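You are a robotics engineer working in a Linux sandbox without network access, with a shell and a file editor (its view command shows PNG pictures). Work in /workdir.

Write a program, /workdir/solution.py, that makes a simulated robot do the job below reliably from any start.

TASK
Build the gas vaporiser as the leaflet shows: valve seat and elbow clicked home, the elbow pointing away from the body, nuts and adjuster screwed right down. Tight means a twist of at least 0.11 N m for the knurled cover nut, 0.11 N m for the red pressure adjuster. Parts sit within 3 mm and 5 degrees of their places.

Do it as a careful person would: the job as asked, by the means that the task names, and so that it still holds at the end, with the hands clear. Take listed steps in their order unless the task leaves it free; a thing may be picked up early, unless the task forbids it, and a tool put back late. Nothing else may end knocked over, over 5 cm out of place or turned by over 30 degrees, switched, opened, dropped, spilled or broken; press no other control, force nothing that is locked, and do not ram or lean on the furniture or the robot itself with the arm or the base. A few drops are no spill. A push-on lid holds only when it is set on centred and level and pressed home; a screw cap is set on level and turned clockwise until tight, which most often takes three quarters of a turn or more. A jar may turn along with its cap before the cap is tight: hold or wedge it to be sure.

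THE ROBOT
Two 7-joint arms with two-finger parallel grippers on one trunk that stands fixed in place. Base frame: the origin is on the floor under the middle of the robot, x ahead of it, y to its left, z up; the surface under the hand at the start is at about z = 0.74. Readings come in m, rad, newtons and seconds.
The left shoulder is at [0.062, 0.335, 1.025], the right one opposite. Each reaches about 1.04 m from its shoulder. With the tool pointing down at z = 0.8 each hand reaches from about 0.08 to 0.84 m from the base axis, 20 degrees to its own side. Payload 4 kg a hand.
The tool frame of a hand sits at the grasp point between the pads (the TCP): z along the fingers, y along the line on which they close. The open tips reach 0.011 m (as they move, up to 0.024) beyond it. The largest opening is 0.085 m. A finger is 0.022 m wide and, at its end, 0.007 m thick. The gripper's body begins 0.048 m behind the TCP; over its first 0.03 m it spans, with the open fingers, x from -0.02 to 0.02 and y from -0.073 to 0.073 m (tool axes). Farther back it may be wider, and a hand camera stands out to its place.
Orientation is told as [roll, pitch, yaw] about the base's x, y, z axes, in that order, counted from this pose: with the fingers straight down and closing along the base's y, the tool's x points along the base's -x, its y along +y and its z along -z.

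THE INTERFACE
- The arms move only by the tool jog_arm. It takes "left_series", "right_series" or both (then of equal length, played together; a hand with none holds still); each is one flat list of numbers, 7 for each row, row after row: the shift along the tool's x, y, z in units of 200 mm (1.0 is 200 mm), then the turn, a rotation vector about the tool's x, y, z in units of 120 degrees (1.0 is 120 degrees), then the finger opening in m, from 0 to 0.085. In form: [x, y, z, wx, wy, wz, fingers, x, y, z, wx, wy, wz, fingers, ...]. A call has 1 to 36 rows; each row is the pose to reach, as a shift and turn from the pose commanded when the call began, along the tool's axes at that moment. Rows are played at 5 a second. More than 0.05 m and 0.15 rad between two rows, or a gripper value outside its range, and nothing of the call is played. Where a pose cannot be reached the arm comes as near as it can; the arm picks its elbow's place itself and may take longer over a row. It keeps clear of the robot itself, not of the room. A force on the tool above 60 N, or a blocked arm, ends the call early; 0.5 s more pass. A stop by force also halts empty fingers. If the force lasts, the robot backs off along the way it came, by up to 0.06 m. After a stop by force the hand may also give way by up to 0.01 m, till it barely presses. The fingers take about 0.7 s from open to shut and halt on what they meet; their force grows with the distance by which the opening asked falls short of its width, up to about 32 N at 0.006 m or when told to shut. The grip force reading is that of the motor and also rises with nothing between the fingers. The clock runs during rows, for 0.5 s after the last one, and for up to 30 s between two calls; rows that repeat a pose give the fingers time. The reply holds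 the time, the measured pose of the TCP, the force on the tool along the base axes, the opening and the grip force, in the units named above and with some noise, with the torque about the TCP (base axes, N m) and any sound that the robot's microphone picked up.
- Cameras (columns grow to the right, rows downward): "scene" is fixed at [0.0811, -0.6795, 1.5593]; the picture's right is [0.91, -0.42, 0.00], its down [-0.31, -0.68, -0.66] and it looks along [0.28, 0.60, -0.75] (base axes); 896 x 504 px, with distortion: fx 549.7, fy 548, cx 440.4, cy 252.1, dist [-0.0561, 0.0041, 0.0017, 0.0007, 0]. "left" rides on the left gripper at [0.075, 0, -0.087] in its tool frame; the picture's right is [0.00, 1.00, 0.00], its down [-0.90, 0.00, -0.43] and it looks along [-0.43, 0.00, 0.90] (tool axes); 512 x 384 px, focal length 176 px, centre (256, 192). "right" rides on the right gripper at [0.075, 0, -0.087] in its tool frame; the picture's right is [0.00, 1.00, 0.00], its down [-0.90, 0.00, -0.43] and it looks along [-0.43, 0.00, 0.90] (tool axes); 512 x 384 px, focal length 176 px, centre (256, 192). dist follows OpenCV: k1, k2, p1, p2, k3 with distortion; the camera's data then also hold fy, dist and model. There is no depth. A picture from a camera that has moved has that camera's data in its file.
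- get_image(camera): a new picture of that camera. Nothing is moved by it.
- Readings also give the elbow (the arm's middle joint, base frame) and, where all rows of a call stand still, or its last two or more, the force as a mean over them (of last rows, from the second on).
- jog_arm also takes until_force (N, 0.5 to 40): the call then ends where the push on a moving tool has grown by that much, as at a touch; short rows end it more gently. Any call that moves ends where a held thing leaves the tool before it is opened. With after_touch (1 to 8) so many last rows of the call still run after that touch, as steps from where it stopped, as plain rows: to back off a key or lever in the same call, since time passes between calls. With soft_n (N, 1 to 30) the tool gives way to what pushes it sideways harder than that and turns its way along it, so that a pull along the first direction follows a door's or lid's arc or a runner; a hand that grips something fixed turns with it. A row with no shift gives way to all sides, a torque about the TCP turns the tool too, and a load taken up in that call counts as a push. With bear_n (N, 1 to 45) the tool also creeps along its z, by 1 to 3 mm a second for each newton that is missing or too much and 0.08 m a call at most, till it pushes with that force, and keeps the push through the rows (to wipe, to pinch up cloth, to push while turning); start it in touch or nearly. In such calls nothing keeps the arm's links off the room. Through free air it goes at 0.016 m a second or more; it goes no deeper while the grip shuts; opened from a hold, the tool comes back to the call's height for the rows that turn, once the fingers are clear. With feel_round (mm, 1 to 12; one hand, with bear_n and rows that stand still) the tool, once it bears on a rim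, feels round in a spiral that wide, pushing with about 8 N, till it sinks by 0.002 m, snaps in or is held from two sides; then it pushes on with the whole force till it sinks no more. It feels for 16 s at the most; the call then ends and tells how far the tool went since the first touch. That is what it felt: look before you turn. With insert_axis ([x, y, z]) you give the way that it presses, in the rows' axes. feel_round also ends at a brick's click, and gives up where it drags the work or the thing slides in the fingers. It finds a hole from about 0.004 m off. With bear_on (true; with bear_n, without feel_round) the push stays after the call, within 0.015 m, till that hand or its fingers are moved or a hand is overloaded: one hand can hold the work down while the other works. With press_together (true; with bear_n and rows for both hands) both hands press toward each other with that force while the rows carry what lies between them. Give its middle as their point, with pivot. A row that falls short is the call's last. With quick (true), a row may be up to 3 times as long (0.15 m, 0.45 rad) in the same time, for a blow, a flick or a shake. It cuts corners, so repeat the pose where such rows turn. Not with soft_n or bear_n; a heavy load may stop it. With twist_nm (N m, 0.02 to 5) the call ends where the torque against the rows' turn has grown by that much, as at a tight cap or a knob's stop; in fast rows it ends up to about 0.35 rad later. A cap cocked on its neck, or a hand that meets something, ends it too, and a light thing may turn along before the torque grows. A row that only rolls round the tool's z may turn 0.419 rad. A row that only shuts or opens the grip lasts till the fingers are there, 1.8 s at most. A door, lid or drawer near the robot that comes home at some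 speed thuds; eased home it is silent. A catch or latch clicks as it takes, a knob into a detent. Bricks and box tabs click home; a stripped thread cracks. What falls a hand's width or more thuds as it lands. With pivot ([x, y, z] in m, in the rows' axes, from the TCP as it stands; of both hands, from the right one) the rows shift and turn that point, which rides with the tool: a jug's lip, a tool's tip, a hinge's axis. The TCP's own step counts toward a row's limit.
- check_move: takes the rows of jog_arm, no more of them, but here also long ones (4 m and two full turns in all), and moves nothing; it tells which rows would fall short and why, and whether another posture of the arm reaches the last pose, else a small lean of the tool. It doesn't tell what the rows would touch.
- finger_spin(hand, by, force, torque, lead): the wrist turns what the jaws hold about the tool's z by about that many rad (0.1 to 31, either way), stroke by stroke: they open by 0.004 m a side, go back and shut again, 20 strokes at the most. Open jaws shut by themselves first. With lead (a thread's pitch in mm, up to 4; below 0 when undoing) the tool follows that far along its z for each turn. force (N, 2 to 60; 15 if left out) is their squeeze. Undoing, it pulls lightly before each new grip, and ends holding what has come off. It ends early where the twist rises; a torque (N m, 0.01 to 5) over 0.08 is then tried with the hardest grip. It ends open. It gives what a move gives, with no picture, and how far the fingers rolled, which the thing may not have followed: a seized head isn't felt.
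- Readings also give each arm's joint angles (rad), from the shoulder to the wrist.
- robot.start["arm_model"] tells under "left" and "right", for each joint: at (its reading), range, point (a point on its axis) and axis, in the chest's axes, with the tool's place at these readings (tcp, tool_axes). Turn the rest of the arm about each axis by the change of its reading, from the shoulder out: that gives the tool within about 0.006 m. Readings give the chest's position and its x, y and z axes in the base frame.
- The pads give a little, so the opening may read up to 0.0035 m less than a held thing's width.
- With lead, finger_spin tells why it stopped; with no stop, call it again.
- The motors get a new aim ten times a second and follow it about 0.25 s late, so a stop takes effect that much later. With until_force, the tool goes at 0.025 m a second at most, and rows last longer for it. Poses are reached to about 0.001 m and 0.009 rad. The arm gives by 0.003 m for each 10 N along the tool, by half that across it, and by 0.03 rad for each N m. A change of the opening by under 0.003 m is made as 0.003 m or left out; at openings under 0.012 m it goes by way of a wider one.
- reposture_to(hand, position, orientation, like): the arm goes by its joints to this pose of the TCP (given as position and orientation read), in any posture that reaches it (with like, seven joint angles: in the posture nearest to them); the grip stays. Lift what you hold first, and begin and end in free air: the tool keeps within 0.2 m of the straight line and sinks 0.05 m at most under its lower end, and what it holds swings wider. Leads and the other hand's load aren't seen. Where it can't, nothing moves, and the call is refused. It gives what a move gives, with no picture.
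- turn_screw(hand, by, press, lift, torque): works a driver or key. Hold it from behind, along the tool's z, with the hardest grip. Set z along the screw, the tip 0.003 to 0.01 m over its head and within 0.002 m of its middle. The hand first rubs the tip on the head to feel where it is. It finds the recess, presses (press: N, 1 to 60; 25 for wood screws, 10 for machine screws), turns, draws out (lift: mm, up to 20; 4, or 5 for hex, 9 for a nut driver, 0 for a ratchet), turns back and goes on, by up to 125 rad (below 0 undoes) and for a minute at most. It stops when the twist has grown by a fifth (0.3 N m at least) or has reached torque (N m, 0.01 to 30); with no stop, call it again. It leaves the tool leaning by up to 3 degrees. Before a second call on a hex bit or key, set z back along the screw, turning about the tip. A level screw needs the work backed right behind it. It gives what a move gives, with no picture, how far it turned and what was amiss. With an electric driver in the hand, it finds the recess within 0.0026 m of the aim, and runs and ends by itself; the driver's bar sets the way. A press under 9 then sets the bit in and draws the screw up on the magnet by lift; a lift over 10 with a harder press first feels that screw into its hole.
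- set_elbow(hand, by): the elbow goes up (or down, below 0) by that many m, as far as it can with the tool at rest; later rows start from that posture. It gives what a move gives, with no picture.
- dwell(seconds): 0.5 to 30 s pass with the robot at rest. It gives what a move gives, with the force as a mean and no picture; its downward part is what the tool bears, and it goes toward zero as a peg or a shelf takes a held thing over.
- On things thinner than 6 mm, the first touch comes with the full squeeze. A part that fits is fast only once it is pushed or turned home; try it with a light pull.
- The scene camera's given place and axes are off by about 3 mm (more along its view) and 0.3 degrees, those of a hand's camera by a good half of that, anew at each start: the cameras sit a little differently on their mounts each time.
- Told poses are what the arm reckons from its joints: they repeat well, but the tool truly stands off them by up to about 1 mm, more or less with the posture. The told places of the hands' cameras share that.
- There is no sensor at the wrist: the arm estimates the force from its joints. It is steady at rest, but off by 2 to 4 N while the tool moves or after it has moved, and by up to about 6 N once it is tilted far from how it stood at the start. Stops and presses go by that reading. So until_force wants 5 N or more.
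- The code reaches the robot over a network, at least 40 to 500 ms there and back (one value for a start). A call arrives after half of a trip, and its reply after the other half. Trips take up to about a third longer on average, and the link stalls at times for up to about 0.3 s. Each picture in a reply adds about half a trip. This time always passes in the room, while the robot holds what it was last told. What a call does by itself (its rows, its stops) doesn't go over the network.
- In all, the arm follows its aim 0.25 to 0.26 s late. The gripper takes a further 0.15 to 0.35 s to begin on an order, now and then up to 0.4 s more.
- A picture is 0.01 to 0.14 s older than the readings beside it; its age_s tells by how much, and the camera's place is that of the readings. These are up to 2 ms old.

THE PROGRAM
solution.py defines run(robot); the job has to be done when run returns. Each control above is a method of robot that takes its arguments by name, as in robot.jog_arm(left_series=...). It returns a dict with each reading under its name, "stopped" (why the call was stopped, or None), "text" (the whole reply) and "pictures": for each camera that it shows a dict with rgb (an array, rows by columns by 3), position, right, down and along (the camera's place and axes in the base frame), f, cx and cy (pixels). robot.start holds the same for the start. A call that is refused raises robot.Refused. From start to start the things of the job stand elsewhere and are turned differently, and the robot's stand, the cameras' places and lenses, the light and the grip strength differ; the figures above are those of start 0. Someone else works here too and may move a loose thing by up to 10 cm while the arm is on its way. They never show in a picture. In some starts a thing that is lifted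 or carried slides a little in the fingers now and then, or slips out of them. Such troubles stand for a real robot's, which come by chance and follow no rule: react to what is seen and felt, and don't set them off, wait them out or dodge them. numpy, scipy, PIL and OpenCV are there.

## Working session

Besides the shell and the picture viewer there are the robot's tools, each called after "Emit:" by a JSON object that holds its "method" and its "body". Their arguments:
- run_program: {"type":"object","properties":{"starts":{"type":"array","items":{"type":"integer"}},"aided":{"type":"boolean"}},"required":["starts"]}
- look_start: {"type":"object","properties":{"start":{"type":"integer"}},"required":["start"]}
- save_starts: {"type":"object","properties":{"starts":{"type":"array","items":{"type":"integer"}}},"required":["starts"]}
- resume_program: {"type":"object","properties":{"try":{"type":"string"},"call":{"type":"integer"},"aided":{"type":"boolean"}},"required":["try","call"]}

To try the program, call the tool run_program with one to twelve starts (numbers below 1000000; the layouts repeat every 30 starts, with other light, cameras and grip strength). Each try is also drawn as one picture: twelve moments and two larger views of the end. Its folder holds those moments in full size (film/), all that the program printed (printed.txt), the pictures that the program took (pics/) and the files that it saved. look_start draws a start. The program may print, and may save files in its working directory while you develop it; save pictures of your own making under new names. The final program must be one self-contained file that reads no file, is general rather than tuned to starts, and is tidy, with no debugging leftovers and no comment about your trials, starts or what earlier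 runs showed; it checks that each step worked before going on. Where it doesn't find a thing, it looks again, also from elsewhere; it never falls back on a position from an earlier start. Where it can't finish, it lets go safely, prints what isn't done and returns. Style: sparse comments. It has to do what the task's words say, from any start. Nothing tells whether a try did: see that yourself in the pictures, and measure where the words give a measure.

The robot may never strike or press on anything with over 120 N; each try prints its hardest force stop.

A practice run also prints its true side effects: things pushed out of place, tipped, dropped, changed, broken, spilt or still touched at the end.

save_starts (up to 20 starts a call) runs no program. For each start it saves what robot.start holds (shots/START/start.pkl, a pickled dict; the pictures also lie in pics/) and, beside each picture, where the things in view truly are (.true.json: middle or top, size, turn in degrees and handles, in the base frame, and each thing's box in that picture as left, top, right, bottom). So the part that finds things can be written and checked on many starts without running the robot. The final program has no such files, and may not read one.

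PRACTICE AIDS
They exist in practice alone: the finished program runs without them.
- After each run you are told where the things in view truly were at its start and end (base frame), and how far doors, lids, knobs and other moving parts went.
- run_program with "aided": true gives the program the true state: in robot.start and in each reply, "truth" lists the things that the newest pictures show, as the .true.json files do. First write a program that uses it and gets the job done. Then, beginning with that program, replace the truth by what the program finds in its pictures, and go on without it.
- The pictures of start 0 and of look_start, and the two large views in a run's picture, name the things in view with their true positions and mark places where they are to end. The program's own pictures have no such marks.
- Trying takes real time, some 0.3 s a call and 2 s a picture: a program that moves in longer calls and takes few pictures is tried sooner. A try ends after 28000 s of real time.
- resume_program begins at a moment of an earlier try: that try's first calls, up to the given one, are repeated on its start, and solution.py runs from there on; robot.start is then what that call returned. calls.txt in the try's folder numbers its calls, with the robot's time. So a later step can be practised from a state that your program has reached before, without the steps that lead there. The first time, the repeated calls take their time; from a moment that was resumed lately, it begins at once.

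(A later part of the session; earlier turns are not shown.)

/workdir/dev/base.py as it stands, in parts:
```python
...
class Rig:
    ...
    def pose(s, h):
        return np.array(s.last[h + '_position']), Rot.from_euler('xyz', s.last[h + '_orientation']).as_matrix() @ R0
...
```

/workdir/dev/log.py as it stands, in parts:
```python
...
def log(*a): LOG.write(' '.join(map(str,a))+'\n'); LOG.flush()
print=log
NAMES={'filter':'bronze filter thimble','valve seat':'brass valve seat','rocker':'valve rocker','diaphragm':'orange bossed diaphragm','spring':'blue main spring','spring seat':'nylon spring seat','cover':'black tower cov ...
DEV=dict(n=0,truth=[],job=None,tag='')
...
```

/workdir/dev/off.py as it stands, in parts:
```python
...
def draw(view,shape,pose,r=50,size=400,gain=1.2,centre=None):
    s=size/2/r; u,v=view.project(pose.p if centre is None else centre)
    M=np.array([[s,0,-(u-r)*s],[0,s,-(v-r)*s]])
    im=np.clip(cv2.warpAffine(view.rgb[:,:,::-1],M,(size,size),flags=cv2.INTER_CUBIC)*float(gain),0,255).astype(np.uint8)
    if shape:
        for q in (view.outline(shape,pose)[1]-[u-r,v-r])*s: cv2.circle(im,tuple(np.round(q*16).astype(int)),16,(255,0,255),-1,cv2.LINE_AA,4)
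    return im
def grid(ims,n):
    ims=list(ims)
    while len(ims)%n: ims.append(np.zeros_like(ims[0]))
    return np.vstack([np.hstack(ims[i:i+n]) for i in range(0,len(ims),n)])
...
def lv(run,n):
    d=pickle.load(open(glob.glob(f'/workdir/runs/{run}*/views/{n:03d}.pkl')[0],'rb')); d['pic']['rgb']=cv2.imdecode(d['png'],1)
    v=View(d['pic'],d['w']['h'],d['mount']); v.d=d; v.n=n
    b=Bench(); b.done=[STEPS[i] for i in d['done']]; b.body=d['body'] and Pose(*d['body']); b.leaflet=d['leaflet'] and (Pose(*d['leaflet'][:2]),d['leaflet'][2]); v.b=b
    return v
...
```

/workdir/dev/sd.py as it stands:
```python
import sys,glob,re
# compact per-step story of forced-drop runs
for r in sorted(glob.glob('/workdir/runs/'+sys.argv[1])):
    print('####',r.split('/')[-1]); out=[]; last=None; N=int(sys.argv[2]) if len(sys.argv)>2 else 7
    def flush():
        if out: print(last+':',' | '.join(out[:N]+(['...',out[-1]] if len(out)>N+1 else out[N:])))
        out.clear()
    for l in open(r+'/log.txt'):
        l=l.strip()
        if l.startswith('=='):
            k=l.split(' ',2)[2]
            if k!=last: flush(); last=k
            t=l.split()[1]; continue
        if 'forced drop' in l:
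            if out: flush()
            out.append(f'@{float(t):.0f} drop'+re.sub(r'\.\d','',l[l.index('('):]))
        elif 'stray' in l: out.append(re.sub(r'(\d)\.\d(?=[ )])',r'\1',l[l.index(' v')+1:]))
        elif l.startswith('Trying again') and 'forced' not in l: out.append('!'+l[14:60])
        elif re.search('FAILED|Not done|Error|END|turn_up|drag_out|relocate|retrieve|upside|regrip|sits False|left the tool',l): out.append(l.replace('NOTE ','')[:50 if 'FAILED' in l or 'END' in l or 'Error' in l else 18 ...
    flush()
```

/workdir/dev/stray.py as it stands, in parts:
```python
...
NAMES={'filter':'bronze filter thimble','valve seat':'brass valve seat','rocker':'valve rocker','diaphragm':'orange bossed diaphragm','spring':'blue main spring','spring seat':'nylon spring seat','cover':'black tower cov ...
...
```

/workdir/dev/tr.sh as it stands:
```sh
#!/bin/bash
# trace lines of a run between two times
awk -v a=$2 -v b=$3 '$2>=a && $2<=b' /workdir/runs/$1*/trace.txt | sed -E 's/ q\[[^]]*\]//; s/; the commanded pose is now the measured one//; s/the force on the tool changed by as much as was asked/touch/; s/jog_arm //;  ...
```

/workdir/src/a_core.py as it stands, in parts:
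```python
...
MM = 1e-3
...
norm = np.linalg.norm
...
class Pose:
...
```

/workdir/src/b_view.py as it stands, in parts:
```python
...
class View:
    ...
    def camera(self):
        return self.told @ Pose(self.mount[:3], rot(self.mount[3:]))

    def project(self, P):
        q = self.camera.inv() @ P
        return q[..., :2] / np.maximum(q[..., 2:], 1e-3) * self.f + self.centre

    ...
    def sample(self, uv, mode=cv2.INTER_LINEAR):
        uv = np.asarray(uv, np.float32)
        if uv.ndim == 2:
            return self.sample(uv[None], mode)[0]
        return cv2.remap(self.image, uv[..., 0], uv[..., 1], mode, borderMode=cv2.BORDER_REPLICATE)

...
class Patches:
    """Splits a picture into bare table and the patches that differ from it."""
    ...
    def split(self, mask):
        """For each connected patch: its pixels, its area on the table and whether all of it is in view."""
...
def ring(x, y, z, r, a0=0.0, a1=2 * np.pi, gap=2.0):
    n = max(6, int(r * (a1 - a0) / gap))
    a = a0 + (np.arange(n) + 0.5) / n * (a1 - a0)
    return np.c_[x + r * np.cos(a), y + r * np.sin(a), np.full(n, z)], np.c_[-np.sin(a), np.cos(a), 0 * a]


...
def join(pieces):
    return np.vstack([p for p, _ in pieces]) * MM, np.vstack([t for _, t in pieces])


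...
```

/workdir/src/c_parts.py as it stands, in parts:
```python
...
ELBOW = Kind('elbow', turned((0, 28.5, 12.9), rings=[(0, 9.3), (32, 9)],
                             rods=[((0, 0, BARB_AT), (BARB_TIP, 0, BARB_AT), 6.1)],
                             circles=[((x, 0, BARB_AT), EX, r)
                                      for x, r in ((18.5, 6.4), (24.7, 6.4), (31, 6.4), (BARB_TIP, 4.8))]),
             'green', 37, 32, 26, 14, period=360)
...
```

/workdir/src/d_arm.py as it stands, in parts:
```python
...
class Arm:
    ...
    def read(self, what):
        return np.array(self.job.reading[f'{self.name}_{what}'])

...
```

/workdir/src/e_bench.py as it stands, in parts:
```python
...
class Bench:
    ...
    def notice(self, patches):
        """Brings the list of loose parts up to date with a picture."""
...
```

```bash
cd /workdir; grep -H "FAILED\|Error" runs/023*/log.txt | sed 's/runs.023_start//; s/.log.txt//' | cut -c1-110; for s in 60 61 63 67 69; do python dev/sd.py "023_start$s" 9 | grep "^valve" | tail -1 | sed 's/valve seat //g' | cut -c1-560; done; for s in 62 65; do python dev/sd.py "023_start$s" 6 | tail -1 | cut -c1-400; done;  python dev/sd.py "023_start64" 10 | tail -1 | cut -c1-500; grep -h -A3 drag_out runs/023*/log.txt | grep -c drag_out
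```

```text
60:NOTE FAILED valve seat a finger came down on something
61:NOTE FAILED valve seat the left arm refused a move: it found no way there; nothing moved
62:NOTE FAILED rocker there is no place from which to look
63:NOTE FAILED valve seat the valve seat is caught
64:NOTE FAILED elbow the elbow does not go in
65:NOTE FAILED rocker a finger came down on something
67:NOTE FAILED valve seat a finger came down on something
69:NOTE FAILED valve seat the fingers missed the valve seat
valve seat: @203 drop(-78 -15 102) | v30 s0.78 at(-75 -1 20) tilt81 truth(-74 -0 19) tilt75 | retrieve | !the fingers missed the | 273.9 jog_arm   st | v34 s0.57 at(-30 -130 26) tilt70 truth(-75 0 19) tilt76 | v37 None truth(-75 0 19) tilt76 | retrieve | !the fingers missed the | ... | END 1085.3 done 1 real 2235
valve seat: @234 drop(-78 32 102) | relocate | retrieve | drag_out | relocate | retrieve | !the fingers missed the | 327.7 jog_arm   st | relocate | ... | END 553.7 done 1 real 834
valve seat: @266 drop(-0 -30 102) | v32 s0.81 at(-0 -30 17) tilt4 truth(-0 -30 18) tilt0 | retrieve | !the is caught | v36 s0.82 at(2 -30 16) tilt4 truth(2 -30 18) tilt0 | retrieve | !the is caught | v40 s0.81 at(2 -29 16) tilt4 truth(2 -30 18) tilt0 | retrieve | ... | END 668.7 done 1 real 1461
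valve seat: @149 drop(-40 18 103) | v26 s0.82 at(-14 23 18) tilt89 truth(-13 23 17) tilt90 | retrieve | !a finger came down on something | v30 s0.80 at(-14 23 17) tilt90 truth(-13 23 17) tilt90 | retrieve | !a finger came down on something | v34 s0.80 at(-14 23 17) tilt90 truth(-13 23 17) tilt90 | retrieve | ... | END 502.5 done 1 real 1076
valve seat: @285 drop(-66 -42 102) | v32 None truth(-38 -54 8) tilt180 | v62 None truth(-37 -54 8) tilt180 | !the was not found | v92 None truth(-37 -54 8) tilt180 | !the was not found | v122 None truth(-37 -54 8) tilt180 | !the was not found | v146 None truth(-37 -54 8) tilt180 | ... | END 2435.8 done 1 real 3636
rocker: @294 drop(60 63 124) | v40 None truth(95 113 12) tilt68 | v57 None truth(95 112 12) tilt68 | v87 None truth(95 113 12) tilt68 | !the rocker was not found | v118 None truth(95 113 12) tilt68 | ... | END 1864.5 done 2 real 3046
rocker: @469 drop(-39 -40 116) | v49 None truth(-24 19 23) tilt81 | v78 s0.62 at(-18 25 22) tilt38 truth(-23 21 23) tilt81 | retrieve | !a finger came down on something | v82 s0.57 at(-12 34 17) tilt23 truth(-24 20 23) tilt81 | ... | END 2080.2 done 2 real 3183
elbow: @1507 drop(82 -15 124) | v173 None truth(121 -254 16) tilt180 | !the elbow does not go in | !the elbow does not go in | !the elbow does not go in | !the elbow does not go in | !the elbow does not go in | !the elbow does not go in | !the elbow does not go in | !the elbow does not go in | ... | END 4052.1 done 12 real 3878
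8
```

```bash
cd /workdir && cat > /tmp/a.py <<'EOF'
exec(open('/workdir/dev/stray.py').read())
import re
ims=[]
L=open('/workdir/runs/023_start61/log.txt').read(); n61=int(re.findall(r'inspect \w+ valve seat .*? v(\d+)',L)[1])
L=open('/workdir/runs/023_start64/log.txt').read(); n64=int(re.findall(r'inspect \w+ elbow .*? v(\d+)',L)[-1])
for run,kind,n in (('60','valve seat',30),('61','valve seat',n61),('63','valve seat',32),('67','valve seat',26),('69','valve seat',32),('62','rocker',40),('65','rocker',49),('64','elbow',n64)):
    V=[lv('023_start'+run,k) for k in range(n,n+(1 if run in('61','64') else 3))]
    T=[t for v in V for t in v.d['truth'] if t['name']==NAMES[kind]]; t=T[0]
    v=min(V,key=lambda v:norm((v.camera.p-t['centre'])[:2]))
    ims.append(draw(v,None,Pose(t['centre']),55,330,1.3))
cv2.imwrite('/workdir/v/a.png',grid(ims,4))
EOF
python /tmp/a.py; bash dev/tr.sh 023_start63 300 345 150 | grep -v get_image | tail -9; echo; bash dev/tr.sh 023_start61 255 335 170 | grep -v get_image | sed -n '3,22p'
```

```text
145 302.1 valve_seat left [0.3777,0.0266,0.8455] [-0.002,0.004,2.881] F[-0.3,0.7,2.1] w0.0852 | 
147 319.6 valve_seat left [0.4813,0.0459,0.8238] [-0.005,-0.487,3.142] F[-1.6,-0.1,0.1] w0.0244 | 
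148 322.2 valve_seat {'until_force': 8} left [0.482,0.0461,0.776] [0.0,-0.487,-3.14] F[-1.7,-1.4,5.2] w0.0244 | 
149 323.5 valve_seat left [0.4824,0.0449,0.7765] [0.0,-0.485,3.142] F[-2.4,-3.5,2.8] w0.0156 | 
150 324.9 valve_seat {'until_force': 8} left [0.4803,0.0469,0.7765] [0.0,-0.489,-3.14] F[-4.7,0.6,-2.1] w0.0156 | stopped in row 4 (left hand): touch;
151 325.7 valve_seat {'until_force': 6} left [0.482,0.0458,0.7763] [-0.002,-0.487,-3.138] F[-5.1,0.9,3.1] w0.0156 | 
152 327.0 valve_seat left [0.4835,0.0453,0.7761] [0.0,-0.483,-3.138] F[-1.2,-0.3,2.9] w0.022 | 
153 328.3 valve_seat left [0.4818,0.0452,0.8249] [-0.002,-0.485,-3.138] F[-3.9,1.9,0.2] w0.022 | 
154 329.9 valve_seat left [0.3983,0.0464,0.8518] [0.0,0.0,-3.138] F[-1.2,-1.4,0.9] w0.0848 | 

111 257.9 valve_seat left [0.4161,0.1322,0.8522] [-0.003,0.003,2.358] F[-0.8,-1.1,0.4] w0.0851 | 
113 263.5 valve_seat left [0.414,0.1318,0.8143] [0.0,-0.002,2.358] F[-0.9,-0.7,0.1] w0.0323 | 
115 269.0 valve_seat left [0.4143,0.1318,0.8244] [-0.002,0.0,2.358] F[0.5,0.7,-0.7] w0.0323 | 
116 270.7 valve_seat left [0.4434,0.1109,0.8241] [-0.002,-0.227,2.948] F[1.1,0.0,0.0] w0.0243 | 
117 272.4 valve_seat left [0.4745,0.0896,0.8241] [-0.002,-0.443,-2.738] F[1.1,-1.0,-0.3] w0.0243 | 
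118 273.3 valve_seat left [0.48,0.0858,0.8241] [-0.007,-0.489,-2.62] F[1.4,0.4,-0.1] w0.0243 | 
119 276.6 valve_seat {'until_force': 8} left [0.4798,0.0858,0.7753] [-0.007,-0.487,-2.622] F[0.1,0.2,0.6] w0.0243 | stopped in row 12 (left hand): touch; the commanded po
120 278.2 valve_seat left [0.4797,0.0865,0.8237] [0.002,-0.489,-2.616] F[-0.3,2.0,-0.9] w0.0243 | 
121 279.9 valve_seat left [0.4805,0.0855,0.8243] [0.002,-0.298,3.058] F[-0.5,1.0,0.1] w0.0 | 
122 281.6 valve_seat left [0.4801,0.0859,0.8246] [0.0,-0.106,2.457] F[0.0,0.9,-1.2] w0.0 | 
123 283.4 valve_seat left [0.4805,0.0851,0.8245] [-0.003,0.079,1.855] F[1.2,0.5,-1.7] w0.0 | 
124 285.1 valve_seat left [0.4808,0.0848,0.8241] [-0.011,0.271,1.25] F[-0.3,0.8,-0.6] w0.0 | 
125 286.8 valve_seat left [0.4806,0.0852,0.8241] [-0.007,0.45,0.648] F[-0.3,-0.2,-0.4] w0.0 | 
126 287.8 valve_seat left [0.4805,0.0845,0.8244] [-0.011,0.492,0.518] F[0.8,-0.8,-0.7] w0.0 | 
127 292.1 valve_seat {'until_force': 6} left [0.4817,0.0845,0.7774] [0.0,0.485,0.523] F[0.0,0.8,1.4] w0.0 | stopped in row 18 (left hand): touch; the commanded pose now l
128 295.1 valve_seat {'bear_n': 5} left [0.5109,0.0788,0.7656] [0.002,0.492,0.522] F[-5.9,2.2,10.4] w0.0 | 
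129 296.4 valve_seat left [0.5132,0.0801,0.8113] [-0.002,0.485,0.523] F[-0.9,1.0,-1.4] w0.0 | 
130 297.3 valve_seat left [0.5112,0.0794,0.8155] [0.006,0.492,0.527] F[-0.5,0.8,-0.3] w0.0 | 
131 298.2 valve_seat left [0.5113,0.0792,0.8238] [0.006,0.492,0.527] F[0.6,-0.7,0.8] w0.0 | 
132 300.0 valve_seat left [0.5722,0.1161,0.8223] [-0.004,0.002,0.525] F[0.7,0.6,-1.3] w0.0 | 
```

View /workdir/v/a.png

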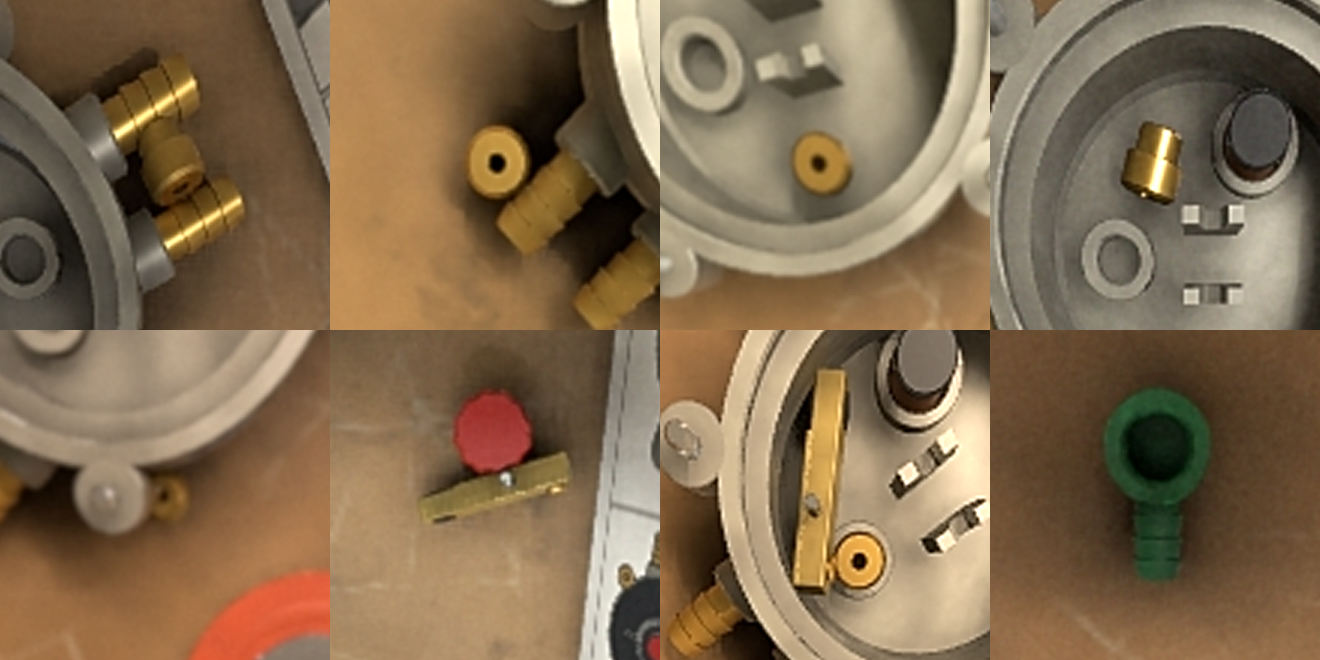

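```bash
cd /workdir && awk '/forced drop/{n++} n>=2' runs/023_start61/log.txt | grep -v "body v\|hand v\|^==" | cut -c1-170 | sed -n '8,22p'; bash dev/tr.sh 023_start61 300 345 210 | grep -v get_image | sed -n '3,14p'; grep -h -B3 -A2 "drag_out" runs/023*/log.txt | grep "inspect\|stray\|Trying" | cut -c1-110 | head -24
```

```text
  inspect left valve seat upright [0.467 0.078] s0.63 v33 err(0.3 -1.0) tilt0
  relocate
  NOTE retrieve
Trying again: the fingers missed the valve seat
      327.7 jog_arm   stopped in row 3 (left hand): the held thing left the tool; the commanded pose is now the measured one | 
  inspect left valve seat upright [0.465 0.075] s0.55 v34 err(-0.3 -0.6) tilt0
  relocate
  NOTE retrieve
  NOTE drag_out
  inspect left valve seat lying [0.475 0.075] s0.63 v36 err(0.3 -0.6) tilt75
  turn_up
  relocate
  NOTE retrieve
  NOTE drag_out
  inspect left valve seat lying [0.499 0.076] s0.49 v38 err(-0.5 -0.9) tilt133
136 312.6 valve_seat left [0.5324,0.1157,0.8241] [-0.003,0.002,0.524] F[-0.4,0.4,-2.4] w0.0319 | 
137 314.3 valve_seat left [0.5226,0.1099,0.8242] [0.0,-0.097,1.152] F[0.0,0.8,-2.3] w0.0239 | 
138 316.1 valve_seat left [0.5122,0.1039,0.8243] [-0.001,-0.192,1.78] F[-0.2,0.6,-0.8] w0.0239 | 
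139 317.9 valve_seat left [0.5013,0.0975,0.8244] [0.002,-0.295,2.407] F[-0.4,0.5,0.5] w0.0239 | 
140 319.8 valve_seat left [0.4908,0.0921,0.8241] [-0.004,-0.389,3.037] F[-0.4,1.6,-0.5] w0.0239 | 
141 321.5 valve_seat left [0.4806,0.0863,0.8239] [-0.003,-0.49,-2.618] F[-0.6,0.4,-1.4] w0.0239 | 
142 324.9 valve_seat {'until_force': 8} left [0.4805,0.0859,0.7735] [-0.003,-0.49,-2.62] F[0.0,0.0,0.1] w0.0239 | stopped in row 12 (left hand): touch; the commanded pose now lies on the row's line,as far along
143 326.4 valve_seat left [0.4815,0.0853,0.7755] [0.0,-0.49,-2.622] F[0.4,1.2,1.9] w0.0 | 
144 327.7 valve_seat left [0.4798,0.0857,0.8116] [-0.002,-0.49,-2.622] F[0.4,-0.4,-0.8] w0.0 | stopped in row 3 (left hand): the held thing left the tool
145 328.7 valve_seat left [0.4798,0.0855,0.8247] [-0.002,-0.49,-2.62] F[1.2,0.4,-0.7] w0.0 | 
146 330.6 valve_seat left [0.4161,0.0956,0.8241] [-0.003,-0.121,3.068] F[-0.2,1.0,-1.1] w0.0319 | 
147 332.0 valve_seat left [0.3949,0.0984,0.8148] [0.004,0.0,2.873] F[1.2,0.4,-0.9] w0.0319 | 
  NOTE stray valve seat v52 s0.62 at(-76.3 -3.2 19.6) tilt97 truth(-74.8 0.6 19.0) tilt76
  inspect right None v56 for valve seat lying [ 0.451 -0.084] s0.34 v3 err(-112.9 -64.2) tilt75
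  inspect left valve seat upright [0.467 0.078] s0.69 v31 err(0.0 -0.7) tilt0
  inspect left valve seat upright [0.467 0.078] s0.63 v33 err(0.3 -1.0) tilt0
  inspect left valve seat upright [0.465 0.075] s0.55 v34 err(-0.3 -0.6) tilt0
  inspect left valve seat lying [0.475 0.075] s0.63 v36 err(0.3 -0.6) tilt75
  inspect left valve seat lying [0.499 0.076] s0.49 v38 err(-0.5 -0.9) tilt133
  inspect left rocker upright [0.573 0.069] s0.57 v35 err(-0.1 -0.1) tilt0
  inspect left rocker upright [0.607 0.069] s0.57 v37 err(-0.4 -0.7) tilt0
  NOTE stray filter v28 s0.76 at(-68.4 41.3 7.7) tilt89 truth(-68.4 42.0 8.0) tilt90
  inspect left filter lying [0.596 0.078] s0.65 v32 err(-0.3 0.4) tilt90
  NOTE stray elbow v213 s0.72 at(-198.3 2.6 12.8) tilt92 truth(-202.1 14.8 11.0) tilt90
  inspect left elbow lying [0.565 0.198] s0.58 v217 err(-11.4 -3.1) tilt90
  inspect left filter upright [0.481 0.036] s0.63 v18 err(1.0 0.8) tilt0
  inspect right filter lying [0.49  0.025] s0.61 v20 err(0.2 -0.4) tilt90
```

```bash
cd /workdir && grep "Trying\|^==" runs/023_start61/log.txt | tail -16 | cut -c1-120 | uniq -c; tail -22 runs/023_start61/trace.txt | grep -v get_image | sed -E 's/; the commanded pose is now the measured one//; s/jog_arm //; s/\{\} //; s/, /,/g; s/valve_seat //' | cut -c1-210 | head -14; cat > /tmp/c.py <<'EOF'
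exec(open('/workdir/dev/stray.py').read())
import re
for r in sorted(glob.glob('/workdir/runs/02[0-3]_*')):
    run=r.split('/')[-1]; out=[]
    for n,t in re.findall(r'inspect \w+ elbow upright .*? v(\d+).*tilt(\d+)',open(r+'/log.txt').read())[:2]:
        v=lv(run+'/../'+run,int(n)); b=v.b; b.dropped={ELBOW}; b.notice(Patches(v)); e=[x for x in b.things if x.kind is ELBOW and x.posture=='upright']
        if e:
            a,c=(np.median(v.sample(v.project(e[0].pose@(ring(0,0,31,k,gap=1)[0]*MM)))[:,1]) for k in (4,11)); out.append(f'{t}:{a/c:.2f}')
    print(' '.join(out),end=' ')
EOF
python /tmp/c.py
```

```text
      1 == 90.4 filter
      1 Trying again: forced
      1 == 118.2 filter
      1 == 234.4 valve seat
      1 Trying again: forced
      1 == 256.4 valve seat
      1 Trying again: the fingers missed the valve seat
      1 == 327.7 valve seat
      1 Trying again: the left arm does not reach its pose
      1 Trying again: the left arm refused a move: it found no way there; nothing moved
      1 Trying again: the left arm does not reach its pose
      1 Trying again: the left arm refused a move: it found no way there; nothing moved
      1 Trying again: the left arm does not reach its pose
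      1 Trying again: the left arm refused a move: it found no way there; nothing moved
      1 Trying again: the left arm does not reach its pose
      1 Trying again: the left arm refused a move: it found no way there; nothing moved
233 514.1 left [0.4865,0.0906,0.9274] [0.037,-0.167,-2.747] F[0.7,0.3,-0.5] w0.0148 q[1.1,1.3,1.9,1.5,1.8,-2.0,-3.1] |  || inhand (-2.6 0.4 23.2) tilt 110 z [0.892,0.918]
234 515.1 left [0.4912,0.0876,0.917] [0.033,-0.15,-2.749] F[-1.8,0.4,-0.1] w0.0148 q[1.1,1.3,1.9,1.5,1.8,-2.0,-3.1] |  || inhand (-2.4 -0.3 22.6) tilt 111 z [0.882,0.907]
235 516.0 left [0.4956,0.086,0.9092] [0.037,-0.141,-2.75] F[0.4,-1.1,-0.4] w0.0148 q[1.1,1.3,1.9,1.5,1.8,-2.1,-3.1] |  || inhand (-2.2 0.2 22.8) tilt 112 z [0.874,0.9]
236 516.9 left [0.4944,0.0879,0.9306] [0.042,-0.134,-2.76] F[0.8,0.9,-0.4] w0.0148 q[1.1,1.3,1.9,1.5,1.8,-2.1,-3.1] |  || inhand (-2.5 1.0 23.2) tilt 112 z [0.895,0.921]
237 518.3 left [0.4641,0.0882,0.9822] [0.04,-0.129,-2.766] F[0.4,0.0,-0.5] w0.0148 q[1.2,1.2,1.9,1.5,1.9,-2.0,-3.1] |  || inhand (-2.1 0.6 22.7) tilt 112 z [0.947,0.973]
238 519.6 left [0.4866,0.0799,0.9398] [0.036,-0.096,-2.768] F[-0.8,0.3,-0.6] w0.0148 q[1.1,1.3,1.9,1.5,1.8,-2.0,-3.1] |  || inhand (-2.2 0.6 23.2) tilt 114 z [0.904,0.93]
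239 520.6 left [0.4959,0.0769,0.9198] [0.035,-0.078,-2.777] F[-0.1,0.1,-0.4] w0.0148 q[1.1,1.3,2.0,1.5,1.8,-2.0,-3.1] |  || inhand (-2.9 0.5 23.1) tilt 115 z [0.884,0.91]
240 521.5 left [0.4995,0.0753,0.9117] [0.038,-0.07,-2.777] F[-0.4,1.7,-0.8] w0.0148 q[1.1,1.4,2.0,1.5,1.7,-2.0,-3.1] |  || inhand (-2.5 0.0 22.9) tilt 116 z [0.876,0.902]
241 522.5 left [0.4987,0.0775,0.9327] [0.037,-0.07,-2.786] F[-1.5,1.0,-0.7] w0.0148 q[1.1,1.3,2.0,1.5,1.8,-2.1,-3.1] |  || inhand (-2.7 0.2 23.0) tilt 116 z [0.897,0.923]
242 523.8 left [0.4549,0.0768,1.0003] [0.044,-0.066,-2.794] F[-0.6,-0.7,-0.6] w0.0148 q[1.2,1.2,2.0,1.5,2.0,-2.0,-3.1] |  || inhand (-2.1 0.6 23.5) tilt 116 z [0.964,0.991]
243 525.4 left [0.491,0.0692,0.9315] [0.031,-0.042,-2.794] F[1.3,-0.5,-0.4] w0.0148 q[1.2,1.3,2.0,1.5,1.8,-2.0,-3.1] |  || inhand (-2.6 0.3 22.7) tilt 117 z [0.895,0.922]
244 526.3 left [0.5003,0.0674,0.9128] [0.028,-0.031,-2.803] F[1.4,0.2,-1.9] w0.0148 q[1.1,1.4,2.0,1.5,1.7,-2.0,-3.1] |  || inhand (-2.3 0.9 22.9) tilt 118 z [0.877,0.903]
245 527.2 left [0.5051,0.0674,0.9037] [0.026,-0.029,-2.803] F[-1.0,0.6,-1.4] w0.0148 q[1.1,1.4,2.0,1.5,1.7,-2.1,-3.1] |  || inhand (-2.1 1.0 22.8) tilt 118 z [0.867,0.894]
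246 528.2 left [0.5039,0.0682,0.9267] [0.029,-0.023,-2.814] F[0.1,0.8,-1.8] w0.0148 q[1.1,1.4,2.0,1.5,1.7,-2.1,-3.1] |  || inhand (-2.0 0.8 22.8) tilt 118 z [0.891,0.917]
0:1.29  0:1.29 0:1.31 0:1.38  0:1.34 0:1.35 0:1.28 0:1.38 0:1.28 0:1.36 0:1.35 0:1.38 0:1.32 0:1.38 0:1.32 0:1.34 0:1.36 0:1.30 0:1.34 0:1.33 0:1.40 0:1.26 0:1.33 0:1.26 0:1.33 0:1.28 0:1.32 0:1.10 0:1.24 0:1.37 0:1.22 0:1.35 0:1.35 0:1.34 0:1.22 0:1.38 0:1.26 0:1.35 0:1.00     0:1.36 180:0.51  0:1.39 0:1.30  0:1.34 0:1.10  
```

```bash
cd /workdir; wc -l src/*.py; cat dev/mk.sh; cat dev/sub.py
```

```text
  111 src/a_core.py
  277 src/b_view.py
  152 src/c_parts.py
  243 src/d_arm.py
  331 src/e_bench.py
  742 src/f_job.py
 1856 total
#!/bin/bash
cd /workdir; cat src/[a-y]_*.py "$@" > solution.py; python -c "exec(open('solution.py').read().replace(\"open('log.txt','w')\",'None'))"
def sub(f,a,b):
    s=open(f).read(); assert s.count(a)==1,(f,a,s.count(a)); open(f,'w').write(s.replace(a,b))
def between(f,a,b,new):
    s=open(f).read(); assert s.count(a)==1,(f,a,s.count(a)); i=s.index(a); j=s.index(b,i) if b else len(s); open(f,'w').write(s[:i]+new+s[j:])
A,B,C,D,E,F=['/workdir/src/'+n for n in ('a_core.py','b_view.py','c_parts.py','d_arm.py','e_bench.py','f_job.py')]
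```

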